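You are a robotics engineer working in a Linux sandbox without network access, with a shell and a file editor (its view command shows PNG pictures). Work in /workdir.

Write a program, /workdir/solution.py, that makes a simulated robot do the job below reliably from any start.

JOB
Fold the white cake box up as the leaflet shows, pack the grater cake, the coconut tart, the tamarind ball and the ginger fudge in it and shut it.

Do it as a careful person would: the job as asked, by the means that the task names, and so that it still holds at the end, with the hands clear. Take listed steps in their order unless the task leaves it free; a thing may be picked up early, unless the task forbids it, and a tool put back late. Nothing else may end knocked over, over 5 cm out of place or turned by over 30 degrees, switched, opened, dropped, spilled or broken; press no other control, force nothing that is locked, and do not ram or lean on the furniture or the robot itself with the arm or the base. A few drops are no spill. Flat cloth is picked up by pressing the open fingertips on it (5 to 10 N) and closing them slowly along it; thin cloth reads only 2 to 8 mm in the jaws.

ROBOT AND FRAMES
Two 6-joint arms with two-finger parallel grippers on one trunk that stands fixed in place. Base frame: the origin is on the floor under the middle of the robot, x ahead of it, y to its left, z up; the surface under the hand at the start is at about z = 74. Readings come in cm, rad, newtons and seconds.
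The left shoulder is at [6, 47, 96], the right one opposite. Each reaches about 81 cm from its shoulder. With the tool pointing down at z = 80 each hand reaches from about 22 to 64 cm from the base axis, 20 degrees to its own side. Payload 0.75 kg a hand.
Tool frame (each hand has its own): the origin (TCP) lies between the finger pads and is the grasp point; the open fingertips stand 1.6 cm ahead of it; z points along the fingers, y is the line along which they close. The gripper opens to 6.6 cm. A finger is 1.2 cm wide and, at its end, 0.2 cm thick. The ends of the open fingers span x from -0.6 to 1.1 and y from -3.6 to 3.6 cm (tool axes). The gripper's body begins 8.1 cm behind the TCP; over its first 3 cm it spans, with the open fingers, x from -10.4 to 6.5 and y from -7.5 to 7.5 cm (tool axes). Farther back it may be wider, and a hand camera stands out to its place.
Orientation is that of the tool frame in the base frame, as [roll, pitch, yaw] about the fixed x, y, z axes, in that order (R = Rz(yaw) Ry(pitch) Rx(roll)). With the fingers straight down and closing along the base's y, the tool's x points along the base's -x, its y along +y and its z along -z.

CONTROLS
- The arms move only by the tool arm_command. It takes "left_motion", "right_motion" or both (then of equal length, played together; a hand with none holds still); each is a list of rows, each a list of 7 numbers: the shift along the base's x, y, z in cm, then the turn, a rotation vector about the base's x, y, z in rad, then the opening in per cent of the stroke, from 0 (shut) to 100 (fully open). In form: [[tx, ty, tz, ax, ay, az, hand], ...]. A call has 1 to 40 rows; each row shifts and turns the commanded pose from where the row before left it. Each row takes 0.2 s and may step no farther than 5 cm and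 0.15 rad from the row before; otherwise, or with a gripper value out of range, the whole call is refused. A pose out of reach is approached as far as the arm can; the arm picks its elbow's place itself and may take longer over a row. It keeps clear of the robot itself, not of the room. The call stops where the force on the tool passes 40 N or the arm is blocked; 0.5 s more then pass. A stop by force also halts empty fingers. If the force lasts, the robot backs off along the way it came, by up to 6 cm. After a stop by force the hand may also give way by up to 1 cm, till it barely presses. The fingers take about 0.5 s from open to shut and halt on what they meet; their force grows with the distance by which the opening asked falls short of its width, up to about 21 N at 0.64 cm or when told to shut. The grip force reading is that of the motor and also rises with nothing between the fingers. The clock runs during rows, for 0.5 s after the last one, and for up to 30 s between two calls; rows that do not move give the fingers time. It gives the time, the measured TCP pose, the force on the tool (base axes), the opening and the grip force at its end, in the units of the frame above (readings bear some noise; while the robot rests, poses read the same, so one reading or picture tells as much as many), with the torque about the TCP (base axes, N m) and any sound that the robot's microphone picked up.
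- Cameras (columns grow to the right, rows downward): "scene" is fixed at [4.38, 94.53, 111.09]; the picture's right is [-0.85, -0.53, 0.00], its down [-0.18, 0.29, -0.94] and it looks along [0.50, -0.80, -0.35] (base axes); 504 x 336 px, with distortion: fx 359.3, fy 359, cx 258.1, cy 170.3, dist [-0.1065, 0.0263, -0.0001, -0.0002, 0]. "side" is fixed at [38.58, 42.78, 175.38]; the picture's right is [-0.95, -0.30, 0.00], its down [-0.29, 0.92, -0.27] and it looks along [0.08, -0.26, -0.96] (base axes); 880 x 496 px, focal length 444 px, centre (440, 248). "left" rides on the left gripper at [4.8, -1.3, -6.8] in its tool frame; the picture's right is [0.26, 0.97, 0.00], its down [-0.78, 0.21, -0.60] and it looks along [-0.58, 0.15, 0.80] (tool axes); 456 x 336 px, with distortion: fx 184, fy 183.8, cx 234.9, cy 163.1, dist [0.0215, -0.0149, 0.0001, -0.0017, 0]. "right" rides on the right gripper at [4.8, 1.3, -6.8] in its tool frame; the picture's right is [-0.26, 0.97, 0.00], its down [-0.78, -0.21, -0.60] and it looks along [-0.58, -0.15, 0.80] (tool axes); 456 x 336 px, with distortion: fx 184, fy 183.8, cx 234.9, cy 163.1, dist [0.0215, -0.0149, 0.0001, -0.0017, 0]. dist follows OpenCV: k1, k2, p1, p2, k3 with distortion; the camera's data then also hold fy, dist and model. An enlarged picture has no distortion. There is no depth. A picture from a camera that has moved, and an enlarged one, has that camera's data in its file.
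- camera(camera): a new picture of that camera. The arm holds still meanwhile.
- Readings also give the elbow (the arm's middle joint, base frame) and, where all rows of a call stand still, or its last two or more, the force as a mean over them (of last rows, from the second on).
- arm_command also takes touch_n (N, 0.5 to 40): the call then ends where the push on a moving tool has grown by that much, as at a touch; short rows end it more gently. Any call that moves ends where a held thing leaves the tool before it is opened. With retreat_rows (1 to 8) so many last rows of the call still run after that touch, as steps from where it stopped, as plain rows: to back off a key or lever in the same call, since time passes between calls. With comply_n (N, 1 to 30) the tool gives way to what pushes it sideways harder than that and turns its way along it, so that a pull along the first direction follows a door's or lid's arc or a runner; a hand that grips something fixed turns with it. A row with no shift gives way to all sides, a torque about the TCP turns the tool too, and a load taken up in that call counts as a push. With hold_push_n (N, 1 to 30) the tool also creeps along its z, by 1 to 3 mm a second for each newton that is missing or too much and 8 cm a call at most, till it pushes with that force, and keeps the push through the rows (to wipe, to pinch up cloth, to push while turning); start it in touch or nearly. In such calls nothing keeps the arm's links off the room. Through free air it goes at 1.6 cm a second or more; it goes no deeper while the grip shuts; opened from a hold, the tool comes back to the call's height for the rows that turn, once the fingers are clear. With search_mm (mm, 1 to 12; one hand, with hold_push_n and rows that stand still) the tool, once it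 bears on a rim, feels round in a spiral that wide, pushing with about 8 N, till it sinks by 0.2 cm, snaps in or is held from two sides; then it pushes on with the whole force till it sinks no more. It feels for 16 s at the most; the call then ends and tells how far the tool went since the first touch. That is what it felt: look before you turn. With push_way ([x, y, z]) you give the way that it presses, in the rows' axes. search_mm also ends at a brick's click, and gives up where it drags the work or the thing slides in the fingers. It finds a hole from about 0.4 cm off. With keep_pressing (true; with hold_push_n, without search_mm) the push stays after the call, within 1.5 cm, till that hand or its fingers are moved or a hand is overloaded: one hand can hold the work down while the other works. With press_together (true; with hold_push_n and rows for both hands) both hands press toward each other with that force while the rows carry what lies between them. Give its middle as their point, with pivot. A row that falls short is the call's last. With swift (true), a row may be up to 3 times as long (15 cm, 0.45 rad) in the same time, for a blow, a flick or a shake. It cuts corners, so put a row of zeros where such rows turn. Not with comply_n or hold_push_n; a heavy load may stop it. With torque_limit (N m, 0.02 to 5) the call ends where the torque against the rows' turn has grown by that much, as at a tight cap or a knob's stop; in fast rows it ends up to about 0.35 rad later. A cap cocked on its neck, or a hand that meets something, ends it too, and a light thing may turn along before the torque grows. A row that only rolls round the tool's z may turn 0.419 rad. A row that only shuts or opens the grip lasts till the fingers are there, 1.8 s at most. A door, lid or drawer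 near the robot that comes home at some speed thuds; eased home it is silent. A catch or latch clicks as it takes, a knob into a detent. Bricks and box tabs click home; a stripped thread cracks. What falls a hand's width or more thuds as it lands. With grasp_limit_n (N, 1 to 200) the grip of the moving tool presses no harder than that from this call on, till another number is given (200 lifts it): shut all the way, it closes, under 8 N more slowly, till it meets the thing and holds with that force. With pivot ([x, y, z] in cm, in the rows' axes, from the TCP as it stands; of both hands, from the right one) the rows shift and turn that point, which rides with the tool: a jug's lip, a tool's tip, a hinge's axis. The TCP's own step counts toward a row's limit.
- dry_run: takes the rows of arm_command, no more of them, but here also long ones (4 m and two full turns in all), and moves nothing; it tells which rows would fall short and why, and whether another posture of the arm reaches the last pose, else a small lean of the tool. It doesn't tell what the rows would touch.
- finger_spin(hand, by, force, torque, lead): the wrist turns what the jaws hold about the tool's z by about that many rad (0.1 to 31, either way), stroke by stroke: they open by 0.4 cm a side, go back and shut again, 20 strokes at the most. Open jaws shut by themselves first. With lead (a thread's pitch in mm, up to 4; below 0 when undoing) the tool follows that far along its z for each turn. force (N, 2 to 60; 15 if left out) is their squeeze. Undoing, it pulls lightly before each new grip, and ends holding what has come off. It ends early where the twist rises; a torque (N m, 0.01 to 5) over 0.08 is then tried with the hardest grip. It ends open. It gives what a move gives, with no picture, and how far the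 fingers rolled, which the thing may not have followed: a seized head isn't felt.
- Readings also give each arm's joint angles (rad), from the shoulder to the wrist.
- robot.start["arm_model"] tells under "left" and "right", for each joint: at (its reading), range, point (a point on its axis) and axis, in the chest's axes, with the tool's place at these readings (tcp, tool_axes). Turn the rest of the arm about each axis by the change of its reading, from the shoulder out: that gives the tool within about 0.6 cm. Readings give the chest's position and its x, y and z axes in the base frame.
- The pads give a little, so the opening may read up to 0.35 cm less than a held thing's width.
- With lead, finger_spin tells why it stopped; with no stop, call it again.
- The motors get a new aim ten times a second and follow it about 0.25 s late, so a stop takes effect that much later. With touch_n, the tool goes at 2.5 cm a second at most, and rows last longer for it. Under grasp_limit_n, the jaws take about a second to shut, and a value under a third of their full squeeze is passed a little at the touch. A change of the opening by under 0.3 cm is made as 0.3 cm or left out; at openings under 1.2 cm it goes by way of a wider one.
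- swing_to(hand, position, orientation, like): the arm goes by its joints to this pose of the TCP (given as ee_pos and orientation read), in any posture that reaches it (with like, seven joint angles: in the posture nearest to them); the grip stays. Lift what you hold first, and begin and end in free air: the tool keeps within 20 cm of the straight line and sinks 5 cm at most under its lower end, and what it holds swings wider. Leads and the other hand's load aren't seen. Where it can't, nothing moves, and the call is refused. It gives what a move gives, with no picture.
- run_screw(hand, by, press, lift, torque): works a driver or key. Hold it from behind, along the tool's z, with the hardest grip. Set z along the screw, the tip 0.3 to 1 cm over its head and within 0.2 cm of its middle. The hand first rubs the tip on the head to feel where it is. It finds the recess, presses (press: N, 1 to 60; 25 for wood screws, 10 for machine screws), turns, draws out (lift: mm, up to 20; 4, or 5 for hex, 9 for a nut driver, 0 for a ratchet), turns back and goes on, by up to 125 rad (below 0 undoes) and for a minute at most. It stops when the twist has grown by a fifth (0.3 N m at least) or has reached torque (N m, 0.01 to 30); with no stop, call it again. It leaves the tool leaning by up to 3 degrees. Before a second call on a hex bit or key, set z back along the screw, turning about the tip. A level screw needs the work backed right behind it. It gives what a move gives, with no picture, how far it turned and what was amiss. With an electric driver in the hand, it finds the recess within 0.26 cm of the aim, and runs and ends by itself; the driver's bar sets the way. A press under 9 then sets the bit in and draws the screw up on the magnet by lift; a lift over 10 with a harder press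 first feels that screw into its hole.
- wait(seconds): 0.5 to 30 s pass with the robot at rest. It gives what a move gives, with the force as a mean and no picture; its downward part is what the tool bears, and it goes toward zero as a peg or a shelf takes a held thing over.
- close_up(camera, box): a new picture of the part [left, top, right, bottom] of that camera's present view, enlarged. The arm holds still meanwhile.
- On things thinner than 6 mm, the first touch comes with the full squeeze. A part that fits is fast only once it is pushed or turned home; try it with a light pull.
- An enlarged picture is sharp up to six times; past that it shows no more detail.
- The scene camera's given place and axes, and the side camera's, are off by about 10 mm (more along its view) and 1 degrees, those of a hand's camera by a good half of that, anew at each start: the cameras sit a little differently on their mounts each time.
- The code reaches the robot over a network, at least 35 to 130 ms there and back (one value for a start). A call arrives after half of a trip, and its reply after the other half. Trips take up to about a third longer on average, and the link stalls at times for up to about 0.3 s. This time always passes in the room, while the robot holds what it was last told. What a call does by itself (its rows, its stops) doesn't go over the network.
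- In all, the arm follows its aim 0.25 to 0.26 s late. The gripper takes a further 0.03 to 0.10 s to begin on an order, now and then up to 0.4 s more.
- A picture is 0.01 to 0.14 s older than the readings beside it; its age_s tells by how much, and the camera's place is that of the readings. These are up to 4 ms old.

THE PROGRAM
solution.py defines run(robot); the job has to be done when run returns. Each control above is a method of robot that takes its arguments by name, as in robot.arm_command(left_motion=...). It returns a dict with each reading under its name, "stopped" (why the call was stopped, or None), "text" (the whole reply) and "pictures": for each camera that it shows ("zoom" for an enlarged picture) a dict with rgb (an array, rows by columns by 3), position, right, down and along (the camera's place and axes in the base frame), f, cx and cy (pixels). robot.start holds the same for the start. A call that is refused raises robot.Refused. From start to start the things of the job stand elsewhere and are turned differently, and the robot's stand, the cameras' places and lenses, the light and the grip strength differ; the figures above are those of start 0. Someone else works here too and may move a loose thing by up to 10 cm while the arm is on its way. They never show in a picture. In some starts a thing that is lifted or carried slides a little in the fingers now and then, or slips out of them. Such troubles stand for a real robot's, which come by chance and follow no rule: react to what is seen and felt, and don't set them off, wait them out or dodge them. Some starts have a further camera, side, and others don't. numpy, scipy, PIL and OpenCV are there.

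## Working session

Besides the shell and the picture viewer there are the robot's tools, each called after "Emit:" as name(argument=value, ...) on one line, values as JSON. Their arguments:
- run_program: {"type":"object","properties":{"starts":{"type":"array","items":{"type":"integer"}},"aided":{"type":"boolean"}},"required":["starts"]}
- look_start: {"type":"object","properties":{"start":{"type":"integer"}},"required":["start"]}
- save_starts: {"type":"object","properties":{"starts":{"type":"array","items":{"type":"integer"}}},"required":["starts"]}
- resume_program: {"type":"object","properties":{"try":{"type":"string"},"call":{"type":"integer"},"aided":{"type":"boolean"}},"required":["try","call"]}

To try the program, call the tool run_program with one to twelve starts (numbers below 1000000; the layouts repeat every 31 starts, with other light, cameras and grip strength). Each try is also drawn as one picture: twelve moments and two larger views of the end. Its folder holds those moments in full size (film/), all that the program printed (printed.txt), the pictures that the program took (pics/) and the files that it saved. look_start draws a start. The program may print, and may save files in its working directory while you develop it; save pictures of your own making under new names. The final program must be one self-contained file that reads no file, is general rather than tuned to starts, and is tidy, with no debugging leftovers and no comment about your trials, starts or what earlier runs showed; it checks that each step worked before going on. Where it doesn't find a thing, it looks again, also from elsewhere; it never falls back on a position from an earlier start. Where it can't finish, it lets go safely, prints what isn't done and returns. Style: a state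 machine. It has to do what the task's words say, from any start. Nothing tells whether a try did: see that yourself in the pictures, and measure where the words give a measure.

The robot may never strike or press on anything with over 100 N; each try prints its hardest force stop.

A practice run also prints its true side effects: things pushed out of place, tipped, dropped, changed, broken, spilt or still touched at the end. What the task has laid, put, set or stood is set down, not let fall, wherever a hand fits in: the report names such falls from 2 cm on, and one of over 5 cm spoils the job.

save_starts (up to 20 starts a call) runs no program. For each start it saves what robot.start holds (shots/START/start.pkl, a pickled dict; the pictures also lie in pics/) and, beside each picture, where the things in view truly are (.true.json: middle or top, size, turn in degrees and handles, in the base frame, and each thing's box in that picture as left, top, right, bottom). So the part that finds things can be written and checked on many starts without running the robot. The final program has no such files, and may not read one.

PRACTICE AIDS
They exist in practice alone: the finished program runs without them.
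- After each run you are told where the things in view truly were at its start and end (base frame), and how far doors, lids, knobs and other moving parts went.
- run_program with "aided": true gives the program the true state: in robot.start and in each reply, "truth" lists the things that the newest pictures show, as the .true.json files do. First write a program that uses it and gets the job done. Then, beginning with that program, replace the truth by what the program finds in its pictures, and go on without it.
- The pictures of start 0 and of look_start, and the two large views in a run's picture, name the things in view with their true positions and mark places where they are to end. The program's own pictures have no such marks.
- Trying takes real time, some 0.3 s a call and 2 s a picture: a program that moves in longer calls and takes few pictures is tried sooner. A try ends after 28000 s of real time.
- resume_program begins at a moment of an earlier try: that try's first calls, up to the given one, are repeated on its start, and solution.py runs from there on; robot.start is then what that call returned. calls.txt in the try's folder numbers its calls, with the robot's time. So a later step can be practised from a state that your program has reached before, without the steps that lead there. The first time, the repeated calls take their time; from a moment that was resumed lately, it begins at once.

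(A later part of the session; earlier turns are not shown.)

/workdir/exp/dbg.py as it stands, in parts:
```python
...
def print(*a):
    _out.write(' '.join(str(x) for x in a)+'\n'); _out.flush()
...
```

```bash
cd /workdir; cat exp/ops2.py
```

```text
DOWN=[0,0,-1]
class Edge:
    """hand poses at a flap that lies toward -x of the axes A, with its hinge through H"""
    def __init__(s,H,A,sway=0,flip=False): s.H,s.A,s.sway,s.flip=H,A,sway,flip
    def axes(s,lean):
        t,g=np.radians([lean,s.sway]); n=s.A@[np.cos(t),0,np.sin(t)]; R=frame(s.A@[np.cos(g)*np.sin(t),np.sin(g),-np.cos(g)*np.cos(t)],n)
        return (R@FLIP if s.flip else R),n
    def tip(s,out,z,lean,w,rows=1):
        R,n=s.axes(lean); return (s.H+s.A@[-out,0,z]+n*w/2-TIP*R[:,2],R,w,rows)
    def pinch(s,angle,r,w=0,z=.15,rows=1):
        R,n=s.axes(90-angle); a=np.radians(angle); return (s.H+s.A@[-r*np.cos(a),0,z+r*np.sin(a)]-TIP*R[:,2],R,w,rows)
    def where(s,h):
        n=h.R[:,1]*np.sign(h.R[:,1]@s.A[:,0]); v=s.A.T@(h.p-n*h.width/2+TIP*h.R[:,2]-s.H); return (v*[-1,1,1]).round(1)
def choose(h,H,A,way,sways=(0,-10,10,-20,20,-30,30)):
    E={(g,f):Edge(H,A,g,f) for g in sways for f in (False,True)}
    sc,k,q=h.kin.best({k:(way(e),abs(k[0])*.003) for k,e in E.items()})
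    print('   plan',h.name,k,round(sc,2),q.round(1)); return E[k],q
def above(w,d): return (w[0]+d*UP,)+tuple(w[1:3])
def byaw(r): return np.degrees(np.arctan2(r.B[1,0],r.B[0,0]))
def tipz(h): return h.tip[2]-TABLE
def away(h,d=12): h.shift(d*UP)
def press_pose(r,h,P,tilt=0,az=None,rolls=(0,90,180,270)):
    d=P-h.kin.shoulder; az=np.degrees(np.arctan2(d[1],d[0])) if az is None else az; ways={}
    for t in (tilt,tilt+5,tilt+10,tilt+15,tilt+20):
        for roll in rolls:
            R=yawed(az)@spin([0,-np.radians(t),0])@yawed(roll)@np.diag([-1.,1,-1]); ways[t,roll]=([(P-TIP*R[:,2],R,0)],t*.002+np.linalg.norm(rotvec(R@h.R.T))*.02)
    sc,k,q=h.kin.best(ways); print('   press',k,round(sc,2)); return ways[k][0][0],q
def hold(r,h,P,F=12,tilt=0,height=10,**k):
    w,q=press_pose(r,h,P,tilt,**k); h.fly(*above(w,4),q,height); h.reach(*above(w,1.2),within=.3)
    h.press(F,keep_pressing=True); r.say('hold',h)
def drag(r,X,Y,d):
    h=r.left; w,q=press_pose(r,h,r.W(X,Y,.3)); h.fly(*above(w,3),q,8); h.reach(*above(w,1),within=.4)
    h.press(5,6); goal=h.p[:2]+d
    for j in range(3):
        d=goal-h.p[:2]
        if np.linalg.norm(d)>.4: h.shift(np.r_[d,0],rows=int(np.linalg.norm(d)/1.2)+2,hold_push_n=5,push_way=DOWN)
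    h.shift(6*UP); r.say('drag')
def place(r,c,yaw,pts=((0,-16.5),(0,31.8)),tol=(.8,3)):
    A=yawed(yaw)
    for k in range(6):
        r.look(); err=[(np.r_[c,74]+A@[*p,0]-r.W(*p,0))[:2] for p in pts]
        w=[np.linalg.norm(err[0])/tol[0],abs(err[1]@A[:2,0])/tol[1]]; i=int(np.argmax(w))
        if w[i]<1: break
        drag(r,*pts[i],err[i])
def park(r):
    h=r.right; R=np.diag([-1.,1,-1]); p=np.array([32,-15,95.]); h.fly(p,R,STROKE,h.kin.postures(p,R,np.array([0,0,0,0,1,0.]))[0],12)
def lift_lid(r,X=0,top=58,over=1.5,lean=20,N=4):
    h=r.left; r.look(); L=20.24
    e,q=choose(h,r.W(X,13.59,0),r.B@yawed(270),lambda e:[e.tip(L+1,0,lean,STROKE),e.tip(L*.57,L*.82,lean,STROKE)],sways=(0,))
    h.fly(*e.tip(L+1,4,lean,STROKE)[:3],q,10); h.reach(*e.tip(L+.8,.8,lean,STROKE)[:3]); h.press(1,4)
    h.shift(e.A@[.8+over,0,0],rows=12,hold_push_n=1,push_way=DOWN); print('   edge',e.where(h),h.force)
    a=0
    for t in (4,9,16,25,35,47,top):
        d=e.A@[np.cos(np.radians(a))-np.cos(np.radians(t)),0,np.sin(np.radians(t))-np.sin(np.radians(a))]*L
        u=e.A@[np.cos(np.radians(a+t)/2),0,-np.sin(np.radians(a+t)/2)]
        h.shift(d,rows=5,hold_push_n=N,push_way=[float(x) for x in u]); a=t
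    r.say('%d %s'%(t,e.where(h))); h.shift(e.A@[-6,0,-4],rows=5); h.shift(e.A@[-4,0,0],rows=2); r.say('off')
def grab_front(r,he,lean=40,X=0):
    h=r.right; r.look(); z=max(.9,he-2.6); out=4.97-(he-z)*np.tan(np.radians(lean))+.3
    way=lambda e:[e.tip(out+3,z,lean,STROKE),e.tip(out,z,lean,STROKE),e.tip(out-.4,z+1,lean,0,8),e.tip(out,z+7,lean,0)]
    e,q=choose(h,r.W(X,-13.9,0),r.B@yawed(90),way); w=way(e)
    h.fly(*above(w[0],2),q,10); h.reach(*w[0][:3],within=.3); h.reach(*w[1][:3],within=.3); r.say('under %s'%e.where(h),h)
    h.move([w[2]]); r.say('shut %s'%e.where(h),h)
def raise_to(r,z):
    h=r.right; d=z-tipz(h); h.shift(d*UP,rows=int(abs(d))+2); r.say('ramp',h)
def catch(r,d,H,Yf,L,he,lean=25,D=3,top=140,drop=False,dwell=10,sways=(0,-10,10,-20,20,-30,30),z0=.15,push=3,wait=0,flat=()):
    h=r.left; r.look(); A=r.B@yawed(d); t=np.radians(lean); gap=.6; P=r.o+A@[-H,Yf,0]
    u,z=L-D*np.sin(t)+gap*np.cos(t),max(.6,he-D*np.cos(t)-gap*np.sin(t)); rr=L-D; a0=90-lean
    def way(g,g1,f):
        e=Edge(P,A,g,f); w=[e.tip(u+5*np.sin(t)+.7,z+5*np.cos(t),lean,STROKE),e.tip(u+.7,z,lean,STROKE),e.tip(u,z,lean,STROKE),e.pinch(a0,rr,z=z0+.2,rows=12)]
        return w+[Edge(P,A,np.interp(a,(a0,105),(g,g1)),f).pinch(a,rr,z=z0+.2) for a in np.linspace(a0,top,13)[1:]]
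    sc,k,q=h.kin.best({(g,g1,f):(way(g,g1,f),abs(g)*.002+abs(g-g1)*.003) for g in sways for g1 in {g,0} for f in (0,1)}); print('   plan',k,round(sc,2),q.round(1)); w=way(*k); e=Edge(P,A)
    h.fly(*w[0][:3],q,12); h.move([w[1],w[2]]); h.reach(*w[2][:3],within=.2); r.say('ready %s'%e.where(h))
    w=w[3:]; ways={h:w[:1]}
    if drop: g=r.right; ways[g]=[(g.p-(tipz(g)-2)*UP,None,None,12)]
    r.move(ways); r.say('shut %s'%e.where(h))
    h.move(w[1:]+[(None,None,None,dwell)],hold_push_n=push,push_way=DOWN); r.say('rolled %s'%e.where(h))
    for _ in range(wait): r.call('wait',seconds=30)
    if flat:
        e=Edge(P,A,k[1],k[2]); o,z,_=e.where(h)[[0,2,1]]
        h.move([e.tip(o,z,90-top+d,3*np.sin(np.radians(d))+.8*min(1,d/15),2) for d in (12,24,36,top-90)]+[e.tip(o,z,0,4.5,2)]); r.say('fork %s'%e.where(h),pic=(0,14))
        for F in flat: h.press(F,10); r.say('flat %d %s'%(F,e.where(h)),pic=(0,14))
        h.move([e.tip(o-.3,2.2,0,4.5,4),e.tip(0,3,0,4.5,4),e.tip(2,3,0,4.5,3),e.tip(2,8,0,4.5,3)]); r.say('free'); return
    h.move(w[-2:5:-1]); h.grip(3.5,3); h.shift(-6*h.R[:,2],rows=3); r.say('free')
def ear(r,side,end,a0=0,rr=3,top=144,cycles=0,low=70,wait=0):
    h=r.left; r.look(); H=r.W(side*8.15,end*8.33,.15); d0=r.B@[0,end,0]
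    def way(lean,g0,g1,f):
        t=np.radians(lean); u=r.B@[side*np.sin(t),0,np.cos(t)]
        def pose(a,s,w,rows=1):
            g=np.radians(np.interp(a,(20,90),(g0,g1))); d=spin(u*np.radians(a)*side*end)@d0; R=frame(-u*np.cos(g)+d*np.sin(g),np.cross(u,d)); R=R@FLIP if f else R
            return (H+u*s+d*rr-TIP*R[:,2],R,w,rows)
        arc=lambda a,b:[pose(x,2.2,0) for x in np.linspace(a,b,int(abs(a-b)/12)+2)[1:]]
        return [pose(a0-4,8,4.5),pose(a0-4,2.2,4.5),pose(a0,2.2,0,6)]+arc(a0,top)+(arc(top,low)+arc(low,top))*cycles,arc(top,100)
    sc,k,q=h.kin.best({(l,*g,f):(way(l,*g,f)[0][:16],abs(g[0])*.002+abs(g[1]-g[0])*.002+0) for l in (3,) for g in ((0,0),(15,15),(-15,-15),(15,-15),(-15,15),(15,0),(-15,0)) for f in (0,1)}); print('   plan ear',k,round(sc,2),q.round(1)); w,back=way(*k)
    h.fly(*w[0][:3],q,12); h.reach(*w[1][:3],within=.25)
    w=w[2:]; h.move(w+[(None,None,None,10)]); r.say('rolled')
    if wait: r.call('wait',seconds=wait)
    h.move(back); h.grip(3.5,3); h.shift(6*UP,rows=3); r.say('free')
def let_go(h,back=4,up=10):
    h.grip(4,3); h.shift(-back*h.R[:,2],rows=3); h.shift(up*UP)
def carry(r,c,yaw,side=-1,Y=4,lean=2):
    h=r.left; r.look(); t=np.radians(lean)
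    def pose(o,B,s,w,f,rows=1):
        u=B@[side*np.sin(t),0,np.cos(t)]; R=frame(-u,B@[np.cos(t),0,-side*np.sin(t)]); R=R@FLIP if f else R
        return (o+B@[side*8.15,Y,.15]+u*s-TIP*R[:,2],R,w,rows)
    way=lambda f:[pose(r.o,r.B,8,4.5,f),pose(r.o,r.B,2,4.5,f),pose(r.o,r.B,2,0,f,6),pose(np.r_[c,TABLE],yawed(yaw),2,0,f,10)]
    sc,k,q=h.kin.best({f:(way(f),0) for f in (0,1)}); print('   carry',k,round(sc,2)); w=way(k)
    h.fly(*w[0][:3],q,12); h.reach(*w[1][:3],within=.3); h.move(w[2:]); h.reach(*w[3][:3],within=.3)
    h.grip(3,3); h.shift(-7*h.R[:,2]); r.say('carried')
def chain(phi,D,s,d1=15):
    """(Y,z) of a point s along the inner wall's outer face"""
    p=np.array([-8.65,.15])
    for a,l in ((phi,4.91),(phi+d1,.68),(phi+D,s)):
        a=np.radians(a); p=p+l*np.array([-np.cos(a),np.sin(a)])
    return p+.15*np.array([-np.sin(a),-np.cos(a)])
def upper(e,Yz,lean,w,rows=1):
    R,n=e.axes(lean); return (e.H+e.A@[Yz[0],0,Yz[1]]-n*w/2-TIP*R[:,2],R,w,rows)
def where_up(e,h):
    n=h.R[:,1]*np.sign(h.R[:,1]@e.A[:,0]); return (e.A.T@(h.p+n*h.width/2+TIP*h.R[:,2]-e.H)).round(1)
def lower(e,Yz,lean,w,rows=1):
    R,n=e.axes(lean); return (e.H+e.A@[Yz[0],0,Yz[1]]+n*w/2-TIP*R[:,2],R,w,rows)
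def polar(a,r): return np.array([-8.65-r*np.cos(np.radians(a)),.15+r*np.sin(np.radians(a))])
def both(e,h):
    n=h.R[:,1]*np.sign(h.R[:,1]@e.A[:,0]); return 'A%s B%s'%tuple((e.A.T@(h.p+k*n*h.width/2+TIP*h.R[:,2]-e.H))[::2].round(1) for k in (-1,1))
def middle(e,Yz,lean,w,rows=1):
    R,n=e.axes(lean); return (e.H+e.A@[Yz[0],0,Yz[1]]-TIP*R[:,2],R,w,rows)
def flatten(r,d,H,Yf,L,a0=74,end=156,over=1.3,F=0,wait=0,sways=(0,-10,10,-20,20),z0=.15):
    h=r.left; r.look(); A=r.B@yawed(d); P=r.o+A@[-H,Yf,0]
    def way(g,f):
        e=Edge(P,A,g,f)
        def at(a,w=3.2,rows=1,out=0,up=0):
            lean=np.interp(a,(75,100,120,150),(-10,-22,-22,-4)); t=np.radians(min(a,90-lean)); a=np.radians(a); 
            if a>t: u,z=(L-over)*np.cos(a)+.15*np.sin(a),(L-over)*np.sin(a)-.15*np.cos(a)
            else: u,z=L*np.cos(a)+.15-over*np.sin(np.radians(lean)),L*np.sin(a)-over*np.cos(np.radians(lean))
            return e.tip(u+out,z+z0+up-.15,lean,w,rows)
        return [at(a0,4,out=1.2,up=4),at(a0,4,out=1.2)]+[at(a) for a in np.linspace(a0,end,14)]+[at(end,rows=8)]+[at(a,up=.3) for a in (150,130,110,90)]+[at(80,4,out=1,up=.5),at(80,4,out=1,up=4)]
    sc,k,q=h.kin.best({(g,f):(way(g,f),abs(g)*.002) for g in sways for f in (0,1)}); print('   plan',k,round(sc,2),q.round(1)); w=way(*k); e=Edge(P,A)
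    h.fly(*w[0][:3],q,12); h.reach(*w[1][:3],within=.25)
    h.move(w[2:16])
    if F: h.press(F,8,keep_pressing=True)
    if wait: r.call('wait',seconds=wait)
    r.say('flat %s'%e.where(h))
    h.move(w[17:]); r.say('free')
def link(phi,theta,s,h1=None):
    """(Y,z) on the mid-plane of the inner wall, s from H2"""
    h1=min(theta-phi,90) if h1 is None else h1; p=np.array([-8.65,.15])
    for a,l in ((phi,4.91),(phi+h1,.68),(theta,s)):
        a=np.radians(a); p=p+l*np.array([-np.cos(a),np.sin(a)])
    return p
def lift_front(r):
    h=r.right; f=np.array([np.sin(np.radians(42)),-np.cos(np.radians(42))]); W=6.5
    def way(e):
        off=np.array([.55 if e.flip else .9,.3]); L=lambda p,lean=42,rows=2:lower(e,np.array(p)+off,lean,W,rows)
        w=[L((-20.5,3)),L((-20.5,.5))]
        w+=[L(polar(a+5,10.15)+.9*f) for a in (4,10,20,30,42)]
        w+=[L(polar(a+3,rr),l) for a,rr,l in ((55,9,42),(70,8.4,42),(85,7.8,42),(95,7.5,42))]
        return w
    e,q=choose(h,r.W(0,0,0),r.B@yawed(90),way); w=way(e)
    h.fly(*w[0][:3],q,10); h.reach(*w[1][:3],within=.3); h.press(1,5)
    h.shift(e.A@[2.4,0,0],rows=10,hold_push_n=1,push_way=DOWN)
    h.move(w[2:]+[(None,None,None,8)]); r.say('lifted %s'%both(e,h),h)
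    h.shift(e.A@[-9,0,-1],rows=6); h.shift(e.A@[-4,0,5]); r.say('off',h)
def tbox(r):
    r.look(); return Box(r.o,r.B,{k:r.T[k]['now'] for k in PANELS if k in r.T and 'now' in r.T[k]})
def catch2(r,name,along,L,lean=25,D=2.6,top=140,sways=(0,-10,10,-20,20,-30,30),lift=0,cycles=0):
    h=r.left; b=tbox(r); P,A=b.crease(name,along); t=np.radians(lean); gap=.6; a=np.radians(b.folds[name])
    he=L*np.sin(a)+.15; u,z=L*np.cos(a)-D*np.sin(t)+gap*np.cos(t),he-D*np.cos(t)-gap*np.sin(t); rr=L-D; a0=90-lean
    dz=max(0,TABLE+.7-(P+A@[-u,0,z])[2]); z+=dz; u+=dz*np.tan(t)
    def way(g,g1,f):
        e=Edge(P,A,g,f); w=[e.tip(u+5*np.sin(t)+.7,z+5*np.cos(t),lean,STROKE),e.tip(u+.7,z,lean,STROKE),e.tip(u,z,lean,STROKE),e.pinch(a0,rr,rows=12)]
        return w+[Edge(P,A,np.interp(a,(a0,105),(g,g1)),f).pinch(a,rr) for a in np.linspace(a0,top,13)[1:]]
    sc,k,q=h.kin.best({(g,g1,f):(way(g,g1,f),abs(g)*.002+abs(g-g1)*.003) for g in sways for g1 in {g,0} for f in (0,1)}); print('   plan',k,round(sc,2),q.round(1)); w=way(*k); e=Edge(P,A)
    h.fly(*w[0][:3],q,14); h.move([w[1],w[2]]); h.reach(*w[2][:3],within=.2); r.say('ready %s'%e.where(h))
    w=w[3:]; h.move(w[:1]); r.say('shut %s'%e.where(h))
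    h.move(w[1:]+[(None,None,None,5)]); r.say('rolled %s'%e.where(h))
    h.move(w[-2:2:-1])
    if lift:
        H=b.at(0,13.59,.15,'back wall'); ax=b.axes[:,0]; p,R=w[3][:2]
        arc=[(H+spin(ax*np.radians(x))@(p-H),spin(ax*np.radians(x))@R,0,2) for x in np.linspace(0,lift,6)[1:]]
        h.move(arc); r.say('lifted'); h.move(arc[3:0:-1])
    h.grip(3.5,3); h.shift(-6*h.R[:,2],rows=3); r.say('free')
def fold(r,name,along,L,lean=25,s=1.9,top=138,sways=(0,-10,10,-20,20,-30,30),F=12,flat=True):
    h=r.left; b=tbox(r); P,A=b.crease(name,along); P0,A0=b.folded(lid=0,back_wall=0).crease(name,along); a=np.radians(b.folds[name])
    lean=min(lean,max(10,90-b.folds[name]-15)); t=np.radians(lean); gap=np.interp(b.folds[name],(20,60),(.6,1.5)); D=L-s+.3
    he=L*np.sin(a)+.15; u,z=L*np.cos(a)-D*np.sin(t)+gap*np.cos(t),he-D*np.cos(t)-gap*np.sin(t); a0=90-lean
    def way(g,g1,f):
        e=Edge(P,A,g,f); w=[e.tip(u+5*np.sin(t)+.7,z+5*np.cos(t),lean,STROKE),e.tip(u+.7,z,lean,STROKE),e.tip(u,z,lean,STROKE),e.pinch(a0,s,rows=12)]
        w+=[Edge(P0,A0,np.interp(a,(a0,105),(g,g1)),f).pinch(a,s,z=.35,rows=2 if a<91 else 1) for a in np.linspace(88,top,7)]
        e=Edge(P0,A0,g1,f); o,zz=s*np.cos(np.radians(top))+.1,.45+s*np.sin(np.radians(top))
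        w+=[e.tip(o,zz,90-top+d,(L-s)*np.sin(np.radians(d))+.8*min(1,d/15),2) for d in np.linspace(0,top-90,5)[1:]]+[e.tip(o,zz,0,4.5,3)]
        return w+[e.tip(-s,.6,0,4.5,4),e.tip(o-.3,2.2,0,4.5,4),e.tip(0,3,0,4.5,4),e.tip(1,3,0,4.5,3),e.tip(1,8,0,4.5,3)]
    sc,k,q=h.kin.best({(g,g1,f):(way(g,g1,f),abs(g)*.002+abs(g-g1)*.003+abs(g1)*.002) for g in sways for g1 in {g,0} for f in (0,1)}); print('   plan',k,round(sc,2),q.round(1)); w=way(*k); e=Edge(P,A); e0=Edge(P0,A0)
    h.fly(*w[0][:3],q,14); h.move([w[1],w[2]]); h.reach(*w[2][:3],within=.2); r.say('ready %s'%e.where(h))
    h.move(w[3:4]); r.say('shut %s'%e.where(h))
    h.move(w[4:5]); h.move(w[5:11],hold_push_n=3,push_way=DOWN); r.say('rolled %s'%e0.where(h))
    h.move(w[11:16]); r.say('fork %s'%e0.where(h))
    h.move(w[16:17]); r.say('down %s'%e0.where(h)); h.press(F,8); r.say('flat %s'%e0.where(h))
    h.move(w[17:]); r.say('free')
def crease(r,name,along,L,end=168,F=8,sways=(0,-10,10,-20,20)):
    h=r.left; b=tbox(r); P,A=b.folded(lid=0,back_wall=0).crease(name,along); a0=b.folds[name]
    def outer(a,over):
        a,c=np.radians([a,max(a,np.interp(a,(75,120),(110,128)))]); return np.array([L*np.cos(a)-over*np.cos(c)+.15*np.sin(c),.15+L*np.sin(a)-over*np.sin(c)-.15*np.cos(c)])
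    p0=outer(a0,1.8)+[.45,0]; k=min(np.sqrt(6.5**2-(p0[1]-.3)**2)-p0[0],L+.6); print('   k',k)
    def way(g,f):
        e=Edge(P,A,g,f)
        def at(p,rows=2,k=k): d=p-[-k,.3]; return e.tip(*p,-np.degrees(np.arctan2(d[1],d[0])),np.linalg.norm(d),rows)
        w=[above(at(p0),5),above(at(p0),.5)]
        w+=[at(outer(a,np.interp(a,(80,110),(1.8,1.5)))) for a in np.linspace(a0,150,9)]
        w+=[at(outer(end,1.5),4,k=L+1)]
        return w+[e.tip(*outer(a,1.5)+[0,.3],0,4,2) for a in (155,130,105)]+[e.tip(1.2,3,0,4,2),e.tip(1.2,8,0,4,2)]
    sc,kk,q=h.kin.best({(g,f):(way(g,f),abs(g)*.004) for g in sways for f in (0,1)}); print('   plan',kk,round(sc,2),q.round(1)); w=way(*kk); e=Edge(P,A)
    h.fly(*w[0][:3],q,12); h.reach(*w[1][:3],within=.25); h.press(F,6); r.say('anchor %s'%e.where(h))
    h.move(w[2:7],hold_push_n=F,push_way=DOWN); r.say('half %s'%e.where(h))
    h.move(w[7:11],hold_push_n=F,push_way=DOWN); r.say('over %s'%e.where(h))
    h.move(w[11:12]+[(None,None,None,5)],hold_push_n=F+2,push_way=DOWN); r.say('flat %s'%e.where(h))
    h.move(w[12:]); r.say('free')
def raise_lid(r,top=58,L=3.97,s=1.7):
    h=r.left; b=tbox(r); a=b.folds['lid flap']; l0=b.folds['lid']
    def way(f):
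        E=lambda l:Edge(*b.folded(lid=l).crease('lid flap'),0,f)
        return [E(l0).pinch(a,s+6,4.5),E(l0).pinch(a,s,4.5),E(l0).pinch(a,s,0,rows=8)]+[E(l).pinch(a+(l-l0)*.1,s,rows=2) for l in np.linspace(l0,top,7)[1:]]
    sc,k,q=h.kin.best({f:(way(f),0) for f in (0,1)}); print('   plan',k,round(sc,2),q.round(1)); w=way(k)
    h.fly(*w[0][:3],q,14); h.reach(*w[1][:3],within=.3); h.move(w[2:]); r.say('lifted'); h.move(w[-2:4:-1]); h.grip(4,3); h.shift(-6*h.R[:,2],rows=3); r.say('free')
def lid_tip(be,la,lean,over=2.5):
    be,T,c=np.radians([be,be+la,max(be+la,90-lean)]); d=lambda a:np.array([np.cos(a),np.sin(a)])
    return np.array([8.65,.15])+4.94*d(be)+16.27*d(T)-over*d(c)+.15*d(c-np.pi/2)
def swing(r,path):
    h=r.left; b=tbox(r); be,la=b.folds['back wall'],b.folds['lid']
    def way(g,f):
        e=Edge(r.o,r.B@yawed(270),g,f); ln=lambda T:np.clip(95-T,-10,35)
        at=lambda be,la,d=(0,0):e.tip(*(lid_tip(be,la,ln(be+la))+d),ln(be+la),STROKE,2)
        P=np.array([(be,la)]+path); P=np.concatenate([np.linspace(a,b,4)[1:] for a,b in zip(P,P[1:])])
        return [at(be,la,(4,5)),at(be,la,(1,0))]+[at(*p) for p in P]
    sc,k,q=h.kin.best({(g,f):(way(g,f),abs(g)*.004) for g in (0,-15,15) for f in (0,1)}); print('   plan',k,round(sc,2),q.round(1)); w=way(*k)
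    h.fly(*w[0][:3],q,16); h.reach(*w[1][:3],within=.4)
    for i in range(len(path)): h.move(w[2+3*i:5+3*i]); r.say('swung %s'%(path[i],),pic=(8,20))
    h.move(w[-2:-9:-1]); h.shift(r.B@[0,3,5]); r.say('free',pic=(8,20))
def lid_tip(be,la,over,lean):
    be,T,c=np.radians([be,be+la,max(be+la,105-lean)]); d=lambda a:np.array([np.cos(a),np.sin(a)])
    return np.array([8.65,.15])+4.94*d(be)+16.27*d(T)-over*d(c)+.25*d(c-np.pi/2)
def poke(r,path,pics=True):
    h=r.left; b=tbox(r); be,la=b.folds['back wall'],b.folds['lid']
    def way(g,f):
        e=Edge(r.o,r.B@yawed(270),g,f); first=(be,la,*path[0][2:])
        def at(p,d=(0,0),rows=2): y,z=lid_tip(*p)+d; return e.tip(y,max(z,.5),p[3],0,rows)
        P=np.array([first]+path[1:]); P=np.concatenate([np.linspace(a,b,4)[1:] for a,b in zip(P,P[1:])])
        return [at(first,(4,5)),at(first,(2,0)),at(first,rows=5)]+[at(p) for p in P]+[at(path[-1],(4,0),4),at(path[-1],(14,4),8),at(path[-1],(20,12),4)]
    sc,k,q=h.kin.best({(g,f):(way(g,f),abs(g)*.004) for g in (0,-15,15) for f in (0,1)}); print('   plan',k,round(sc,2),q.round(1)); w=way(*k)
    h.fly(*w[0][:3],q,16); h.reach(*w[1][:3],within=.3); h.move(w[2:3]); r.say('under')
    for i in range(len(path)-1):
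        h.move(w[3+3*i:6+3*i]); r.say('poke %s'%(path[i+1],),pic=(8,20) if pics else None); c=r.B.T@(np.array(r.T['lid']['centre'])-r.o); print('      T',round(np.degrees(np.arctan2(c[2],c[1]-8.65))),'lid',r.T['lid']['now'])
    h.move(w[-3:]); r.say('free',pic=(8,20))
def poke2(r,path,pics=True):
    h=r.left; b=tbox(r)
    def way(g,f):
        e=Edge(r.o,r.B@yawed(270),g,f); return [e.tip(y,z,l,0,n) for y,z,l,n in path]
    sc,k,q=h.kin.best({(g,f):(way(g,f),abs(g)*.004) for g in (0,-15,15) for f in (0,1)}); print('   plan',k,round(sc,2),q.round(1)); w=way(*k)
    h.fly(*w[0][:3],q,16); h.reach(*w[1][:3],within=.3)
    for p,x in zip(path[2:],w[2:]):
        h.move([x]); r.say('poke %s'%(p,),pic=(8,20) if pics else None); c=r.B.T@(np.array(r.T['lid']['centre'])-r.o); la=r.T['lid']['now']
        print('      beta',round(np.degrees(np.arctan2(c[2]-.15,c[1]-8.65)-np.arctan2(8.13*np.sin(np.radians(la)),4.94+8.13*np.cos(np.radians(la))))))
def squeeze_ear(r,side,end,a0,top=165,rr=3.,z=2.3):
    h=r.left; r.look(); H=r.W(side*8.15,end*8.33,z); M=r.B@np.diag([side,end,1.])
    def pose(a,lean,f,clear=0,up=0,rows=2):
        a=np.radians(a); d,m=np.array([-np.sin(a),np.cos(a),0]),np.array([np.cos(a),np.sin(a),0]); A,B=np.array([0,-rr,0.]),rr*d
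        for _ in range(3):
            u=unit(A-B+[.3,0,0]); A=np.array([.15+clear+.8*abs(u[1]),-rr,0]); B=rr*d+m*(.15+clear+.8*abs(u@d))
        u=M@unit(A-B); R=frame(-UP*np.cos(lean)+np.cross(UP,u)*np.sin(lean),u); R=R@FLIP if f else R
        return (H+M@(A+B)/2+up*UP-TIP*R[:,2],R,min(STROKE,np.linalg.norm(A-B)),rows)
    way=lambda l,f:[pose(a0,l,f,.6,5),pose(a0,l,f,.6)]+[pose(a,l,f) for a in np.linspace(a0,top,int((top-a0)/12)+2)]+[pose(top,l,f,rows=5)]+[pose(a,l,f) for a in (140,115)]+[pose(88,l,f,.5),pose(88,l,f,.5,6)]
    sc,k,q=h.kin.best({(l,f):(way(np.radians(l),f),abs(l)*.005) for l in (0,-12,12) for f in (0,1)}); print('   plan ear',k,round(sc,2),q.round(1)); w=way(np.radians(k[0]),k[1])
    h.fly(*w[0][:3],q,12); h.reach(*w[1][:3],within=.25)
    h.move(w[2:-4]); r.say('squeezed to %.1f'%w[-5][2]); h.move(w[-4:]); r.say('free')
def pack(r,name,X,Y,width,axes):
    h=r.right; r.look(); t=r.T[name]; c=np.array([*t['centre'][:2],74.4]); goal=r.W(X,Y,.3); print(name,t)
    def way(az,lean,az2,f):
        def pose(P,az,up,w,rows=1):
            R=yawed(az)@spin([0,-np.radians(lean),0])@np.diag([-1.,1,-1]); R=R@FLIP if f else R
            return (P+(.9+up)*UP-R[:,2]*.9*0-TIP*R[:,2]+np.r_[R[:2,2],0]*.5,R,w,rows)
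        return [pose(c,az,6,STROKE),pose(c,az,0,STROKE),pose(c,az,8,None,4),pose(goal,az2,8,None,6),pose(goal,az2,.1,None,6)]
    d=goal-h.kin.shoulder; a2=np.degrees(np.arctan2(d[1],d[0])); az2=byaw(r)+90
    ways={(round(a),l,f):(way(a,l,az2,f),abs((a-az2+180)%360-180)*.001+l*.002) for a in ([t['yaw']+x for x in axes] if axes else [az2]) for l in (10,15,20,25) for f in (0,1)}
    sc,k,q=h.kin.best(ways); print('   pack',k,round(sc,2)); w=ways[k][0]
    h.fly(*w[0][:3],q,12); h.reach(*w[1][:3],within=.3); h.grip(0,1,grasp_limit_n=2.5); print('   grip',h.width,r.now['right_grasp_force'])
    h.move(w[2:4]); h.move(w[4:]); r.say('down',h); h.grip(h.width+.8,3); h.shift(7*UP,rows=4); r.say("set",h); print('   ',r.B.T@(r.T[name]['centre']-r.o))
def backstop(r,lean=40):
    h=r.right; r.look()
    def way(f):
        R=r.B@yawed(90)@spin([0,-np.radians(lean),0])@np.diag([-1.,1,-1]); R=R@FLIP if f else R
        return [(r.W(0,y,z)-TIP*R[:,2],R,STROKE) for y,z in ((-12,8),(-11,3.8),(-8.5,3.8))]
    sc,k,q=h.kin.best({f:(way(f),0) for f in (0,1)}); print('   stop',k,round(sc,2)); w=way(k)
    h.fly(*w[0][:3],q,12); h.move(w[1:],grasp_limit_n=200); r.say('backstop',h)
def on_lid(be,la,d):
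    be,T=np.radians([be,be+la]); u=lambda a:np.array([np.cos(a),np.sin(a)])
    return np.array([8.65,.15])+4.94*u(be)+d*u(T)+.25*u(T-np.pi/2)
def shut(r,path):
    h=r.left; r.look()
    def way(g,f):
        e=Edge(r.o,r.B@yawed(270),g,f); p=on_lid(*path[0][:3]); w=[e.tip(*(p+d),path[0][3],0) for d in ((12,8),(8,0))]
        return w+[e.tip(*on_lid(*p[:3]),p[3],0,5) for p in path]
    sc,k,q=h.kin.best({(g,f):(way(g,f),abs(g)*.004) for g in (0,-15,15) for f in (0,1)}); print('   plan',k,round(sc,2),q.round(1)); w=way(*k)
    h.fly(*w[0][:3],q,24); h.move(w[1:3])
    for p,x in zip(path[1:],w[3:]): h.move([x]); r.say('shut %s'%(p,),pic=(0,17))
def crease2(r,name,along,L,F=8,G=12,wait=0,slow=2,sways=(0,-10,10,-20,20)):
    h=r.left; b=tbox(r); P,A=b.folded(lid=0,back_wall=0).crease(name,along); a0=b.folds[name]
    def outer(a,over):
        a,c=np.radians([a,max(a,np.interp(a,(75,120),(110,128)))]); return np.array([L*np.cos(a)-over*np.cos(c)+.15*np.sin(c),.15+L*np.sin(a)-over*np.sin(c)-.15*np.cos(c)])
    p0=outer(a0,1.8)+[.45,0]; k=min(np.sqrt(6.5**2-(p0[1]-.3)**2)-p0[0],L+.6)
    def way(g,f):
        e=Edge(P,A,g,f)
        def at(p,rows=2,k=k): d=p-[-k,.3]; return e.tip(*p,-np.degrees(np.arctan2(d[1],d[0])),np.linalg.norm(d),rows)
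        w=[above(at(p0),5),above(at(p0),.5)]
        w+=[at(outer(a,np.interp(a,(80,110),(1.8,1.5)))) for a in np.linspace(a0,150,9)]
        w+=[at(outer(163,1.3),3,k=L+1),e.tip(*outer(172,1.2),3,3,4)]
        return w+[e.tip(*outer(a,1.2)+[0,.2],0,4,slow) for a in (160,140,120,100,85)]+[e.tip(1.2,3,0,4,2),e.tip(1.2,8,0,4,2)]
    sc,kk,q=h.kin.best({(g,f):(way(g,f),abs(g)*.004) for g in sways for f in (0,1)}); w=way(*kk); e=Edge(P,A)
    h.fly(*w[0][:3],q,12); h.reach(*w[1][:3],within=.25); h.press(F,6)
    h.move(w[2:11],hold_push_n=F,push_way=DOWN)
    h.move(w[11:13]+[(None,None,None,5)],hold_push_n=G,push_way=DOWN,keep_pressing=True); r.say('flat %s'%e.where(h))
    if wait: r.call('wait',seconds=wait)
    h.move(w[13:]); r.say('free'); print('    ',name,r.T[name]['now'])
def raise_back(r,top=80,L=3.97,s=1.7,la=6,most=165):
    h=r.left; b=tbox(r); a=b.folds['lid flap']; l0=b.folds['lid']
    def way(f):
        E=lambda be,l:Edge(*b.folded(lid=l,back_wall=be).crease('lid flap'),0,f)
        return [E(0,l0).pinch(a,s+6,4.5),E(0,l0).pinch(a,s,4.5),E(0,l0).pinch(a,s,0,rows=8)]+[E(be,la).pinch(min(a,most-be-la),s,rows=2) for be in np.linspace(0,top,9)[1:]]
    sc,k,q=h.kin.best({f:(way(f),0) for f in (0,1)}); print('   plan',k,round(sc,2),q.round(1)); w=way(k)
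    h.fly(*w[0][:3],q,14); h.reach(*w[1][:3],within=.3); h.move(w[2:7]); r.say('half',pic=(10,20)); h.move(w[7:]); r.say('lifted',pic=(10,20)); h.move(w[-2:5:-1]); h.grip(4,3); h.shift(-6*h.R[:,2],rows=3); r.say('free',pic=(10,20))
def beta(r):
    c=r.B.T@(np.array(r.T['lid']['centre'])-r.o); la=r.T['lid']['now']
    return round(np.degrees(np.arctan2(c[2]-.15,c[1]-8.65)-np.arctan2(8.13*np.sin(np.radians(la)),4.94+8.13*np.cos(np.radians(la)))))
def back_wall(r,lean=54):
    h=r.left; r.look()
    path=[(35,7,1),(32,2.3,1),(27,2.3,4),(24,4.2,3),(20.5,7,3),(16,9.5,4),(11,10.5,5),(16,9.5,3),(25,8,4),(26,1.2,4),(17,.4,6),(13,.4,8),(11.3,2.6,6),(8.8,3.4,6),(14,3,6),(26,6,6)]
    def way(g,f):
        e=Edge(r.o,r.B@yawed(270),g,f); return [e.tip(y,z,lean,0,n) for y,z,n in path]
    sc,k,q=h.kin.best({(g,f):(way(g,f),abs(g)*.004) for g in (0,-15,15) for f in (0,1)}); print('   plan',k,round(sc,2),q.round(1)); w=way(*k)
    S=lambda t:(r.say(t,pic=(10,18)),print('      beta',beta(r)))
    h.fly(*w[0][:3],q,16); h.reach(*w[1][:3],within=.3); h.move(w[2:7]); S('lid up'); h.move(w[7:10]); S('behind')
    h.press(1,5); d=w[10][0]-h.p; d[2]=0; h.shift(d,rows=9,hold_push_n=1,push_way=DOWN); S('slid')
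    d=w[11][0]-h.p; d[2]=0; h.shift(d,rows=8,hold_push_n=1,push_way=DOWN); S('under')
    h.move(w[12:13]); S('half'); h.move(w[13:14]); S('up'); h.move(w[14:]); S('free')
def pull_back(r,top=85,s=1.3,la=8,end=25):
    h=r.left; b=tbox(r); a=b.folds['lid flap']; l0=b.folds['lid']; a0=max(a,55)
    def way(f):
        E=lambda be,l:Edge(*b.folded(lid=l,back_wall=be).crease('lid flap'),0,f)
        return [E(0,l0).pinch(a,s+6,4.5),E(0,l0).pinch(a,s,4.5),E(0,l0).pinch(a0,s,0,rows=8)]+[E(be,la).pinch(np.interp(be,(0,30,top),(a0,a0-10,end)),s,rows=2) for be in np.linspace(0,top,9)[1:]]
    sc,k,q=h.kin.best({f:(way(f),0) for f in (0,1)}); print('   plan',k,round(sc,2),q.round(1)); w=way(k)
    h.fly(*w[0][:3],q,14); h.reach(*w[1][:3],within=.3); h.move(w[2:7]); r.say('half',pic=(10,20)); print(beta(r)); h.move(w[7:]); r.say('lifted',pic=(10,20)); print(beta(r)); h.move(w[-2:6:-1]); h.grip(4,3); h.shift(-6*h.R[:,2],rows=3); r.say('free',pic=(10,20)); print(beta(r))
def stop_pose(r,y,z,lean,f=0,w=STROKE,rows=1,X=0):
    R=r.B@yawed(90)@spin([0,-np.radians(lean),0])@np.diag([-1.,1,-1]); R=R@FLIP if f else R
    return (r.W(X,y,z)-TIP*R[:,2],R,w,rows)
```

```bash
cd /workdir; cat exp/dbg.py; for f in e44 e46 e54 e55 e77; do echo "#### $f"; cat exp/$f.py; done
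```

```text
import pickle
np.set_printoptions(precision=2,suppress=True,linewidth=200)
_out=open('out.txt','w')
def print(*a):
    _out.write(' '.join(str(x) for x in a)+'\n'); _out.flush()
def proj(c,P):
    q=np.asarray(P,float)-c['position']; z=q@c['along']; x=q@c['right']/z; y=q@c['down']/z
    return np.stack([c['f']*x+c['cx'],c.get('fy',c['f'])*y+c['cy']],-1)
class DRig(Rig):
    def __init__(s,robot):
        st=robot.start if 'arm_model' in robot.start else MODEL
        s.T={}; s.n=0; s.cams={}; s.log=[]; Rig.__init__(s,robot,st); s.note(robot.start)
    def note(s,r):
        s.seen=[]
        for t in r.get('truth',[]):
            n=t['name'].replace('white cake box','box').replace('box ',''); s.T[n]=t; s.seen.append(n)
        for c,p in r.get('pictures',{}).items():
            if c!='zoom': s.cams[c]=p
        s.log.append({k:v for k,v in r.items() if k!='pictures'})
    def call(s,control,**a):
        r=Rig.call(s,control,**a); s.n+=1; s.note(r)
        if r.get('stopped'):
            print('  !',s.n,r['stopped'][:110]); s.hits=getattr(s,'hits',0)+('force on the tool' in r['stopped'])
            if s.hits>1: s.say('abort',pic=(5,20)); raise RuntimeError('force stops')
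        for l in r['text'].split('\n'):
            if 'out of reach' in l:
                print('  !',s.n,l[:5],l[55:170]); s.bad=getattr(s,'bad',0)+1
                if s.bad>4: raise RuntimeError('too many short rows')
            if 'sound' in l or 'click' in l: print('  !',s.n,l[:170])
        return r
    def snap(s,cam): return s.call('camera',camera=cam)['pictures'][cam]
    def zoom(s,cam,P,rad):
        if cam not in s.cams or cam in('left','right'): s.snap(cam)
        c=s.cams[cam]; u=proj(c,P); d=(np.array(P)-c['position'])@c['along']; k=rad*c['f']/d; H,W=c['rgb'].shape[:2]
        b=[u[0]-k*W/H,u[1]-k,u[0]+k*W/H,u[1]+k]
        b=[int(np.clip(b[0],0,W-9)),int(np.clip(b[1],0,H-9)),int(np.clip(b[2],8,W)),int(np.clip(b[3],8,H))]
        return s.call('close_up',camera=cam,box=b)['pictures']['zoom']
    def look(s):
        if 'box' not in s.T: s.snap('side')
        s.zoom('side',np.array(s.T['box']['centre'])+[0,6,0],30); b=s.T['box']; s.o=np.array([*b['centre'][:2],TABLE]); s.B=yawed(b['yaw'])
    def W(s,*x): return s.o+s.B@np.array(x,float)
    def say(s,t,h=None,pic=None):
        s.look(); T=s.T['box']; h=h or s.left
        short=lambda k:k.replace('left ','L').replace('right ','R').replace('front','f').replace('back','b').replace(' ',''); names=[short(k) for k in s.seen]
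        A={short(k):round(s.T[k]['now']) for k in s.seen if abs(s.T[k].get('now',0))>2.5}
        old=getattr(s,'A',{}); s.A=dict(old,**A); s.A.update({k:0 for k in old if k not in A and k in names}); A={k:v for k,v in sorted(s.A.items()) if abs(v-old.get(k,0))>1}
        s.A.update({k:old.get(k,0) for k in s.A if k not in A})
        print(s.n,t,h.name[0],'w%.1f'%h.width,'tip',(s.B.T@(h.p+TIP*h.R[:,2]-s.o)).round(1),'F',(s.B.T@h.force).round().astype(int),T['centre'],int(T['yaw']),int(T['tilt']),' '.join('%s=%d'%kv for kv in A.items()))
        if pic: s.zoom('scene',s.W(0,pic[0],4),pic[1])
    def save(s): pickle.dump(s.log,open('log.pkl','wb'))
#### e44
def run(robot):
    r=DRig(robot); r.look(); r.right.opening=0; r.say('start',r.right)
    ear(r,-1,1); ear(r,1,1); away(r.left,4)
    let_go(r.right); r.say('let go')
    carry(r,(39,20),-12); away(r.left,6)
    r.left.move([(r.W(0,12,18),None,None)],step=4)
    hold(r,r.right,r.W(-4.5,-12.5,.3),F=8,tilt=30,az=byaw(r)+75,rolls=(0,180)); ear(r,1,-1,a0=-8)
    away(r.left,6); r.left.move([(r.W(0,12,18),None,None)],step=4); away(r.right,5)
    hold(r,r.right,r.W(5,-12.5,.3),F=8,tilt=30,az=byaw(r)+100,rolls=(0,180)); ear(r,-1,-1,a0=-8)
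    away(r.left,4); away(r.right,8)
    hold(r,r.left,r.W(0,4.5,.3),F=10,tilt=10); r.say('done',pic=(0,18))
    r.save()
#### e46
def run(robot):
    r=DRig(robot); r.look(); r.right.opening=0; r.left.opening=0
    r.left.press(12,4,keep_pressing=True)
    lift_front(r); away(r.left,12); park(r); r.say('free',pic=(-8,12))
    h=r.left; T=r.T; phi=T['front wall']['now']; h1=T['wall top']['now']; th=phi+h1+T['inner wall']['now']; s=2.8
    def way(e):
        t0=max(th,68); c=link(phi,th,s,h1); d=np.array([-np.cos(np.radians(t0)),np.sin(np.radians(t0))])
        w=[middle(e,c+4*d,90-t0,5),middle(e,c,90-t0,5),middle(e,c,90-t0,0,8)]
        w+=[middle(e,link(a,b,s),90-b,0,2) for a,b in ((60,78),(75,90),(86,100),(88,115),(88,128),(88,140))]
        return w
    e,q=choose(h,r.W(0,0,0),r.B@yawed(90),way); w=way(e)
    h.fly(*w[0][:3],q,16); h.reach(*w[1][:3],within=.3); h.move([w[2]]); r.say('pinched %s'%both(e,h))
    h.move(w[3:6]); r.say('up %s'%both(e,h))
    h.move(w[6:],hold_push_n=3,push_way=DOWN); r.say('rolled %s'%both(e,h),pic=(-8,12))
    print(e.sway,e.flip)
    r.save()
#### e54
def run(robot):
    r=DRig(robot); r.look(); h=r.left; h.opening=0; X=(r.B.T@(h.tip-r.o))[0]
    e=Edge(r.W(X,0,0),r.B@yawed(90)); s=2.8; d=lambda a:np.array([-np.cos(np.radians(a)),np.sin(np.radians(a))])
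    H=(e.A.T@(h.tip-e.H))[::2]-s*d(142)
    F1=lambda th,lean,w,rows=2:lower(e,H+s*d(th)+[0,.6*min(1,(lean+50)/50)],lean,w,rows)
    h.move([F1(147,-45,1.2,3),F1(157,-30,3,3),F1(168,-10,4.2,3),F1(180,14,4.2,3),F1(180,14,0,6),F1(180,0,0,3)]); r.say('F1 %s'%both(e,h),pic=(-8,10))
    Y=where_up(e,h)[0]; F2=lambda dy,z,lean,w,rows=2:upper(e,(Y+dy,z),lean,w,rows)
    h.move([F2(0,5.2,-32,0,5),F2(0,5.2,-32,5.5,12),F2(0,5,-15,5.5,3),F2(-.1,4.7,0,5.5,3),F2(-.1,4.7,0,3.4,6)]); r.say('F2 %s'%both(e,h),pic=(-8,10))
    Y=e.where(h)[0]*-1; F1=lambda z,w,lean=0,rows=3:lower(e,(Y,z),lean,w,rows)
    h.move([F1(3.9,2.9),F1(3.3,2.4),F1(2.8,1.8)]); r.say('V %s'%both(e,h),pic=(-8,10))
    h.move([F1(2.5,1.2),F1(2.3,0,0,6)]); r.say('squeezed %s'%both(e,h),pic=(-8,10))
    for lean in (8,16):
        Q=e.where(h)[::2]*[-1,1]; h.move([lower(e,Q,lean,0,6)],hold_push_n=15,push_way=DOWN); r.say('lean %s'%both(e,h),pic=(-8,10))
    r.save()
#### e55
def run(robot):
    r=DRig(robot); r.look(); h=r.left; h.opening=1.8; X=(r.B.T@(h.tip-r.o))[0]
    e=Edge(r.W(X,0,0),r.B@yawed(90)); r.say('start %s'%both(e,h))
    Y=e.where(h)[0]*-1; F1=lambda z,w,lean=0,rows=3:lower(e,(Y,z),lean,w,rows)
    h.move([F1(2.6,2.4),F1(1.3,2.4,0,6)]); r.say('low %s'%both(e,h),pic=(-8,10))
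    h.move([F1(1.3,0,0,10)]); h.grip(0,4); r.say('squeezed %s'%both(e,h),pic=(-8,10))
    for lean in (10,-10):
        Q=e.where(h)[::2]*[-1,1]; h.move([lower(e,Q,lean,0,6)]); r.say('lean %s'%both(e,h),pic=(-8,10))
    h.grip(4,4); r.say('open',pic=(-8,10))
    r.save()
#### e77
def run(robot):
    r=DRig(robot); r.look(); h=r.left; g=r.right; h.opening=0; g.opening=6.6; print(h.q)
    e=Edge(r.o,r.B@yawed(270),-15)
    def L(la,YB=9.0,lean=35,w=6.6,rows=5):
        t=np.radians(lean); YA=YB-w*np.cos(t); z=5.09+(8.65-YA)*np.tan(np.radians(90-la))+.25-1.25
        return upper(e,(-YA,z),lean,w,rows)
    G=lambda y,z,rows=4:stop_pose(r,y+.9,z+.3,48,w=3,rows=rows)
    h.move([L(54,10.8,rows=8),L(62,10.6),L(67,9.6)]); r.say('lowered',pic=(-2,14)); print(h.q)
    if r.T['lid']['now']<62: return
    g.move([G(-14,4.5),G(-14,11.5)]); r.say('back',g,pic=(-2,14))
    for p in ((-11,11),(-9.3,9.8),(-8.1,8.9),(-6.8,8.6),(-6.,8.4)): g.move([G(*p)]); r.say('tuck %s'%(p,),g,pic=(-2,14))
    r.move({h:[L(82,9.5,rows=8)],g:[G(-6.8,6.3,8)]}); r.say('in',g,pic=(-2,14))
    g.move([G(-12,8)]); r.say('out',g,pic=(-2,14))
    h.move([L(90,9.5)]); r.say('down',pic=(0,14)); h.press(8,8); r.say('pressed',pic=(0,14)); print('MARK',r.n); h.shift(r.B@[0,8,10]); r.say('off',pic=(0,14)); r.right.shift(r.B@[0,-4,6]); r.call('wait',seconds=30); r.say('end',pic=(0,14))
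    r.save()
```

```bash
cd /workdir; cat tools/v1.py tools/t1.py tools/t2.py; cat tools/pics.py tools/out.sh; cat exp/e79.py; ls runs | tail -5; python3 - <<E
import json
print(json.load(open('shots/0/pics/000_side.true.json')) if 0 else '')
import glob
print(glob.glob('shots/0/*'),glob.glob('shots/0/pics/*'))
E
```

```text
import pickle,numpy as np,cv2,json,sys,time
for f in ('core','box','sight','room'): exec(compile(open(f'/workdir/src/{f}.py').read(),f'/workdir/src/{f}.py','exec'))
np.set_printoptions(precision=2,suppress=True,linewidth=200)
def draw(v,rgb,box,k=1):
    im=cv2.resize(rgb[...,::-1],None,fx=k,fy=k,interpolation=cv2.INTER_CUBIC); e=v.edges(box,2)
    if e is None: return im
    for p,l,kn in zip(e.pixels,e.like[:,1:4].max(1),e.known[:,2]):
        cv2.circle(im,tuple(int(x) for x in ((p+.5)*k-.5)*8),9,(255,128,0) if not kn else (0,255,255) if l>.25 else (0,0,255),-1,cv2.LINE_AA,3)
    return im
def sheet(ims,cols,name='view/a.png',size=None):
    w,h=size or ims[0].shape[1::-1]; ims=[cv2.resize(i,(w,h),interpolation=cv2.INTER_AREA) for i in ims]; ims+=[ims[0]*0]*(-len(ims)%cols)
    cv2.imwrite('/workdir/'+name,np.vstack([np.hstack(ims[i:i+cols]) for i in range(0,len(ims),cols)]))
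def shot(s):
    st=pickle.load(open(f'/workdir/shots/{s}/start.pkl','rb')); T={}
    for c in ('scene','side','left','right'): T.update({t['name'].replace('white cake ',''):t for t in json.load(open(f'/workdir/shots/{s}/pics/000_{c}.true.json'))['things']})
    tr=Tracker({h:Kinematics(st['arm_model'][h],np.array(st['chest position']),Room()) for h in ('left','right')})
    V={c:View(c,p,np.array(st[c+'_joint angles'])[Kinematics.JOINTS] if c in tr.ARM else None) for c,p in st['pictures'].items()}
    return st,T,tr,V
import sys; sys.path.insert(0,'/workdir/tools')
from v1 import *
for s in range(0,40):
    o=[]
    for cams in (('scene','side','left','right'),('scene','left','right')):
        st,T,tr,V=shot(s); t0=time.time(); ok=tr.find_blank([V[c] for c in cams]); b=T['box']
        o.append('%s %.2f %s %.1f %.1fs'%(ok,tr.share,tr.box.origin[:2]-b['centre'][:2],(tr.box.yaw-b['yaw']+180)%360-180,time.time()-t0))
    print(s,*o,[round(V[c].evidence(tr.box)[1]/(V[c].evidence(tr.box)[2]+1e-3),2).item() for c in cams])
import sys,copy; sys.path.insert(0,'/workdir/tools')
from v1 import *
rng=np.random.default_rng(0)
def calib(s,n):
    st,T,tr,V=shot(s); tr.find_blank(list(V.values())); C=pickle.load(open(f'/workdir/runs/111_start{s}/cal.pkl','rb'))
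    for h in ('left','right'):
        D=[d for d in C['D'] if d['hand']==h][1:n+1]
        for d in D:
            tr.expect(None,0.01,0.01,bend=0); ok=tr.update([View(h,d['cam'],d['q'])])
            if not ok: print('fail',tr.share)
    return st,T,tr,C
def tips(tr,C,h):
    o=[]
    for d in C['D']:
        if d['hand']==h: p,R=tr.arms[h].displaced(d['q'],tr.arms[h].errors,d['p'],d['R']); o.append(tr.box.axes.T@(p-tr.box.origin))
    return np.array(o)
if __name__=='__main__':
  for s in (0,6):
    st,T,full,C=calib(s,30); print(s,full.box.origin-T['box']['centre'],full.box.yaw,np.degrees(full.errors[24:]))
    for n in (0,2,4,6,9):
        tr=calib(s,n)[2]; print('  n',n,*[(h,np.sqrt(np.mean((tips(tr,C,h)-tips(full,C,h))**2,0))) for h in ('left','right')],tr.box.origin-T['box']['centre'])
    if s==0: pickle.dump((full.errors,full.P),open('/workdir/view/cal0.pkl','wb'))
import sys,glob,json,os,subprocess
# shows the scene close-ups and hand pictures of the last run
run=sorted(glob.glob('/workdir/runs/*'))[-1]; ids=[]
for f in sorted(glob.glob(run+'/pics/*.png')):
    b=os.path.basename(f); n=b.split('_')[0]
    if n=='000' or 'side' in b or 'scene' in b: continue
    if 'zoom' in b:
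        j=json.load(open(f[:-4]+'.json'))
        if j['position'][2]>150: continue
    ids.append(str(int(n)))
a=sys.argv[1:]+['4','1.4','320'][len(sys.argv)-1:]
if len(a)>3: ids=ids[int(a[3]):(int(a[4]) if len(a)>4 else None)]
subprocess.run(['python3','/workdir/tools/show.py','last',*a[:3],*ids])
#!/bin/bash
cat $(ls -d /workdir/runs/* | tail -${1:-1} | head -1)/out.txt
def run(robot):
    r=DRig(robot); r.look(); D=[]; h=r.left; h.opening=h.width; r.right.opening=r.right.width
    def shot():
        c=r.snap('left'); s=r.zoom('scene',r.W(0,6,3),22); t=r.zoom('side',r.W(0,6,3),24); D.append(dict(hand='left',cam=c,scene=s,side=t,q=h.q,p=h.p,R=h.R,w=h.width,T=dict(r.T)))
    h.shift(6*UP); shot()
    for X,Y,z,d,lean in ((0,4,22,90,0),(8,0,8,180,25),(-8,0,8,0,25),(9,10,8,180,0),(-9,10,8,0,0),(0,30,9,270,25),(10,22,8,180,25),(-10,22,8,0,25),(0,12,14,270,45)):
        e,q=choose(h,r.W(X,Y,0),r.B@yawed(d),lambda e:[e.tip(0,z,lean,5)])
        h.fly(*e.tip(0,z,lean,5)[:3],q,14); shot()
    pickle.dump(D,open('cal.pkl','wb'))
110_start0
111_start0
111_start6
111_start9
112_start0

['shots/0/start.pkl', 'shots/0/pics'] ['shots/0/pics/000_scene.png', 'shots/0/pics/000_left.json', 'shots/0/pics/000_left.png', 'shots/0/pics/000_side.true.json', 'shots/0/pics/000_scene.json', 'shots/0/pics/000_scene.true.json', 'shots/0/pics/000_right.true.json', 'shots/0/pics/000_right.png', 'shots/0/pics/000_left.true.json', 'shots/0/pics/000_side.json', 'shots/0/pics/000_right.json', 'shots/0/pics/000_side.png']
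```

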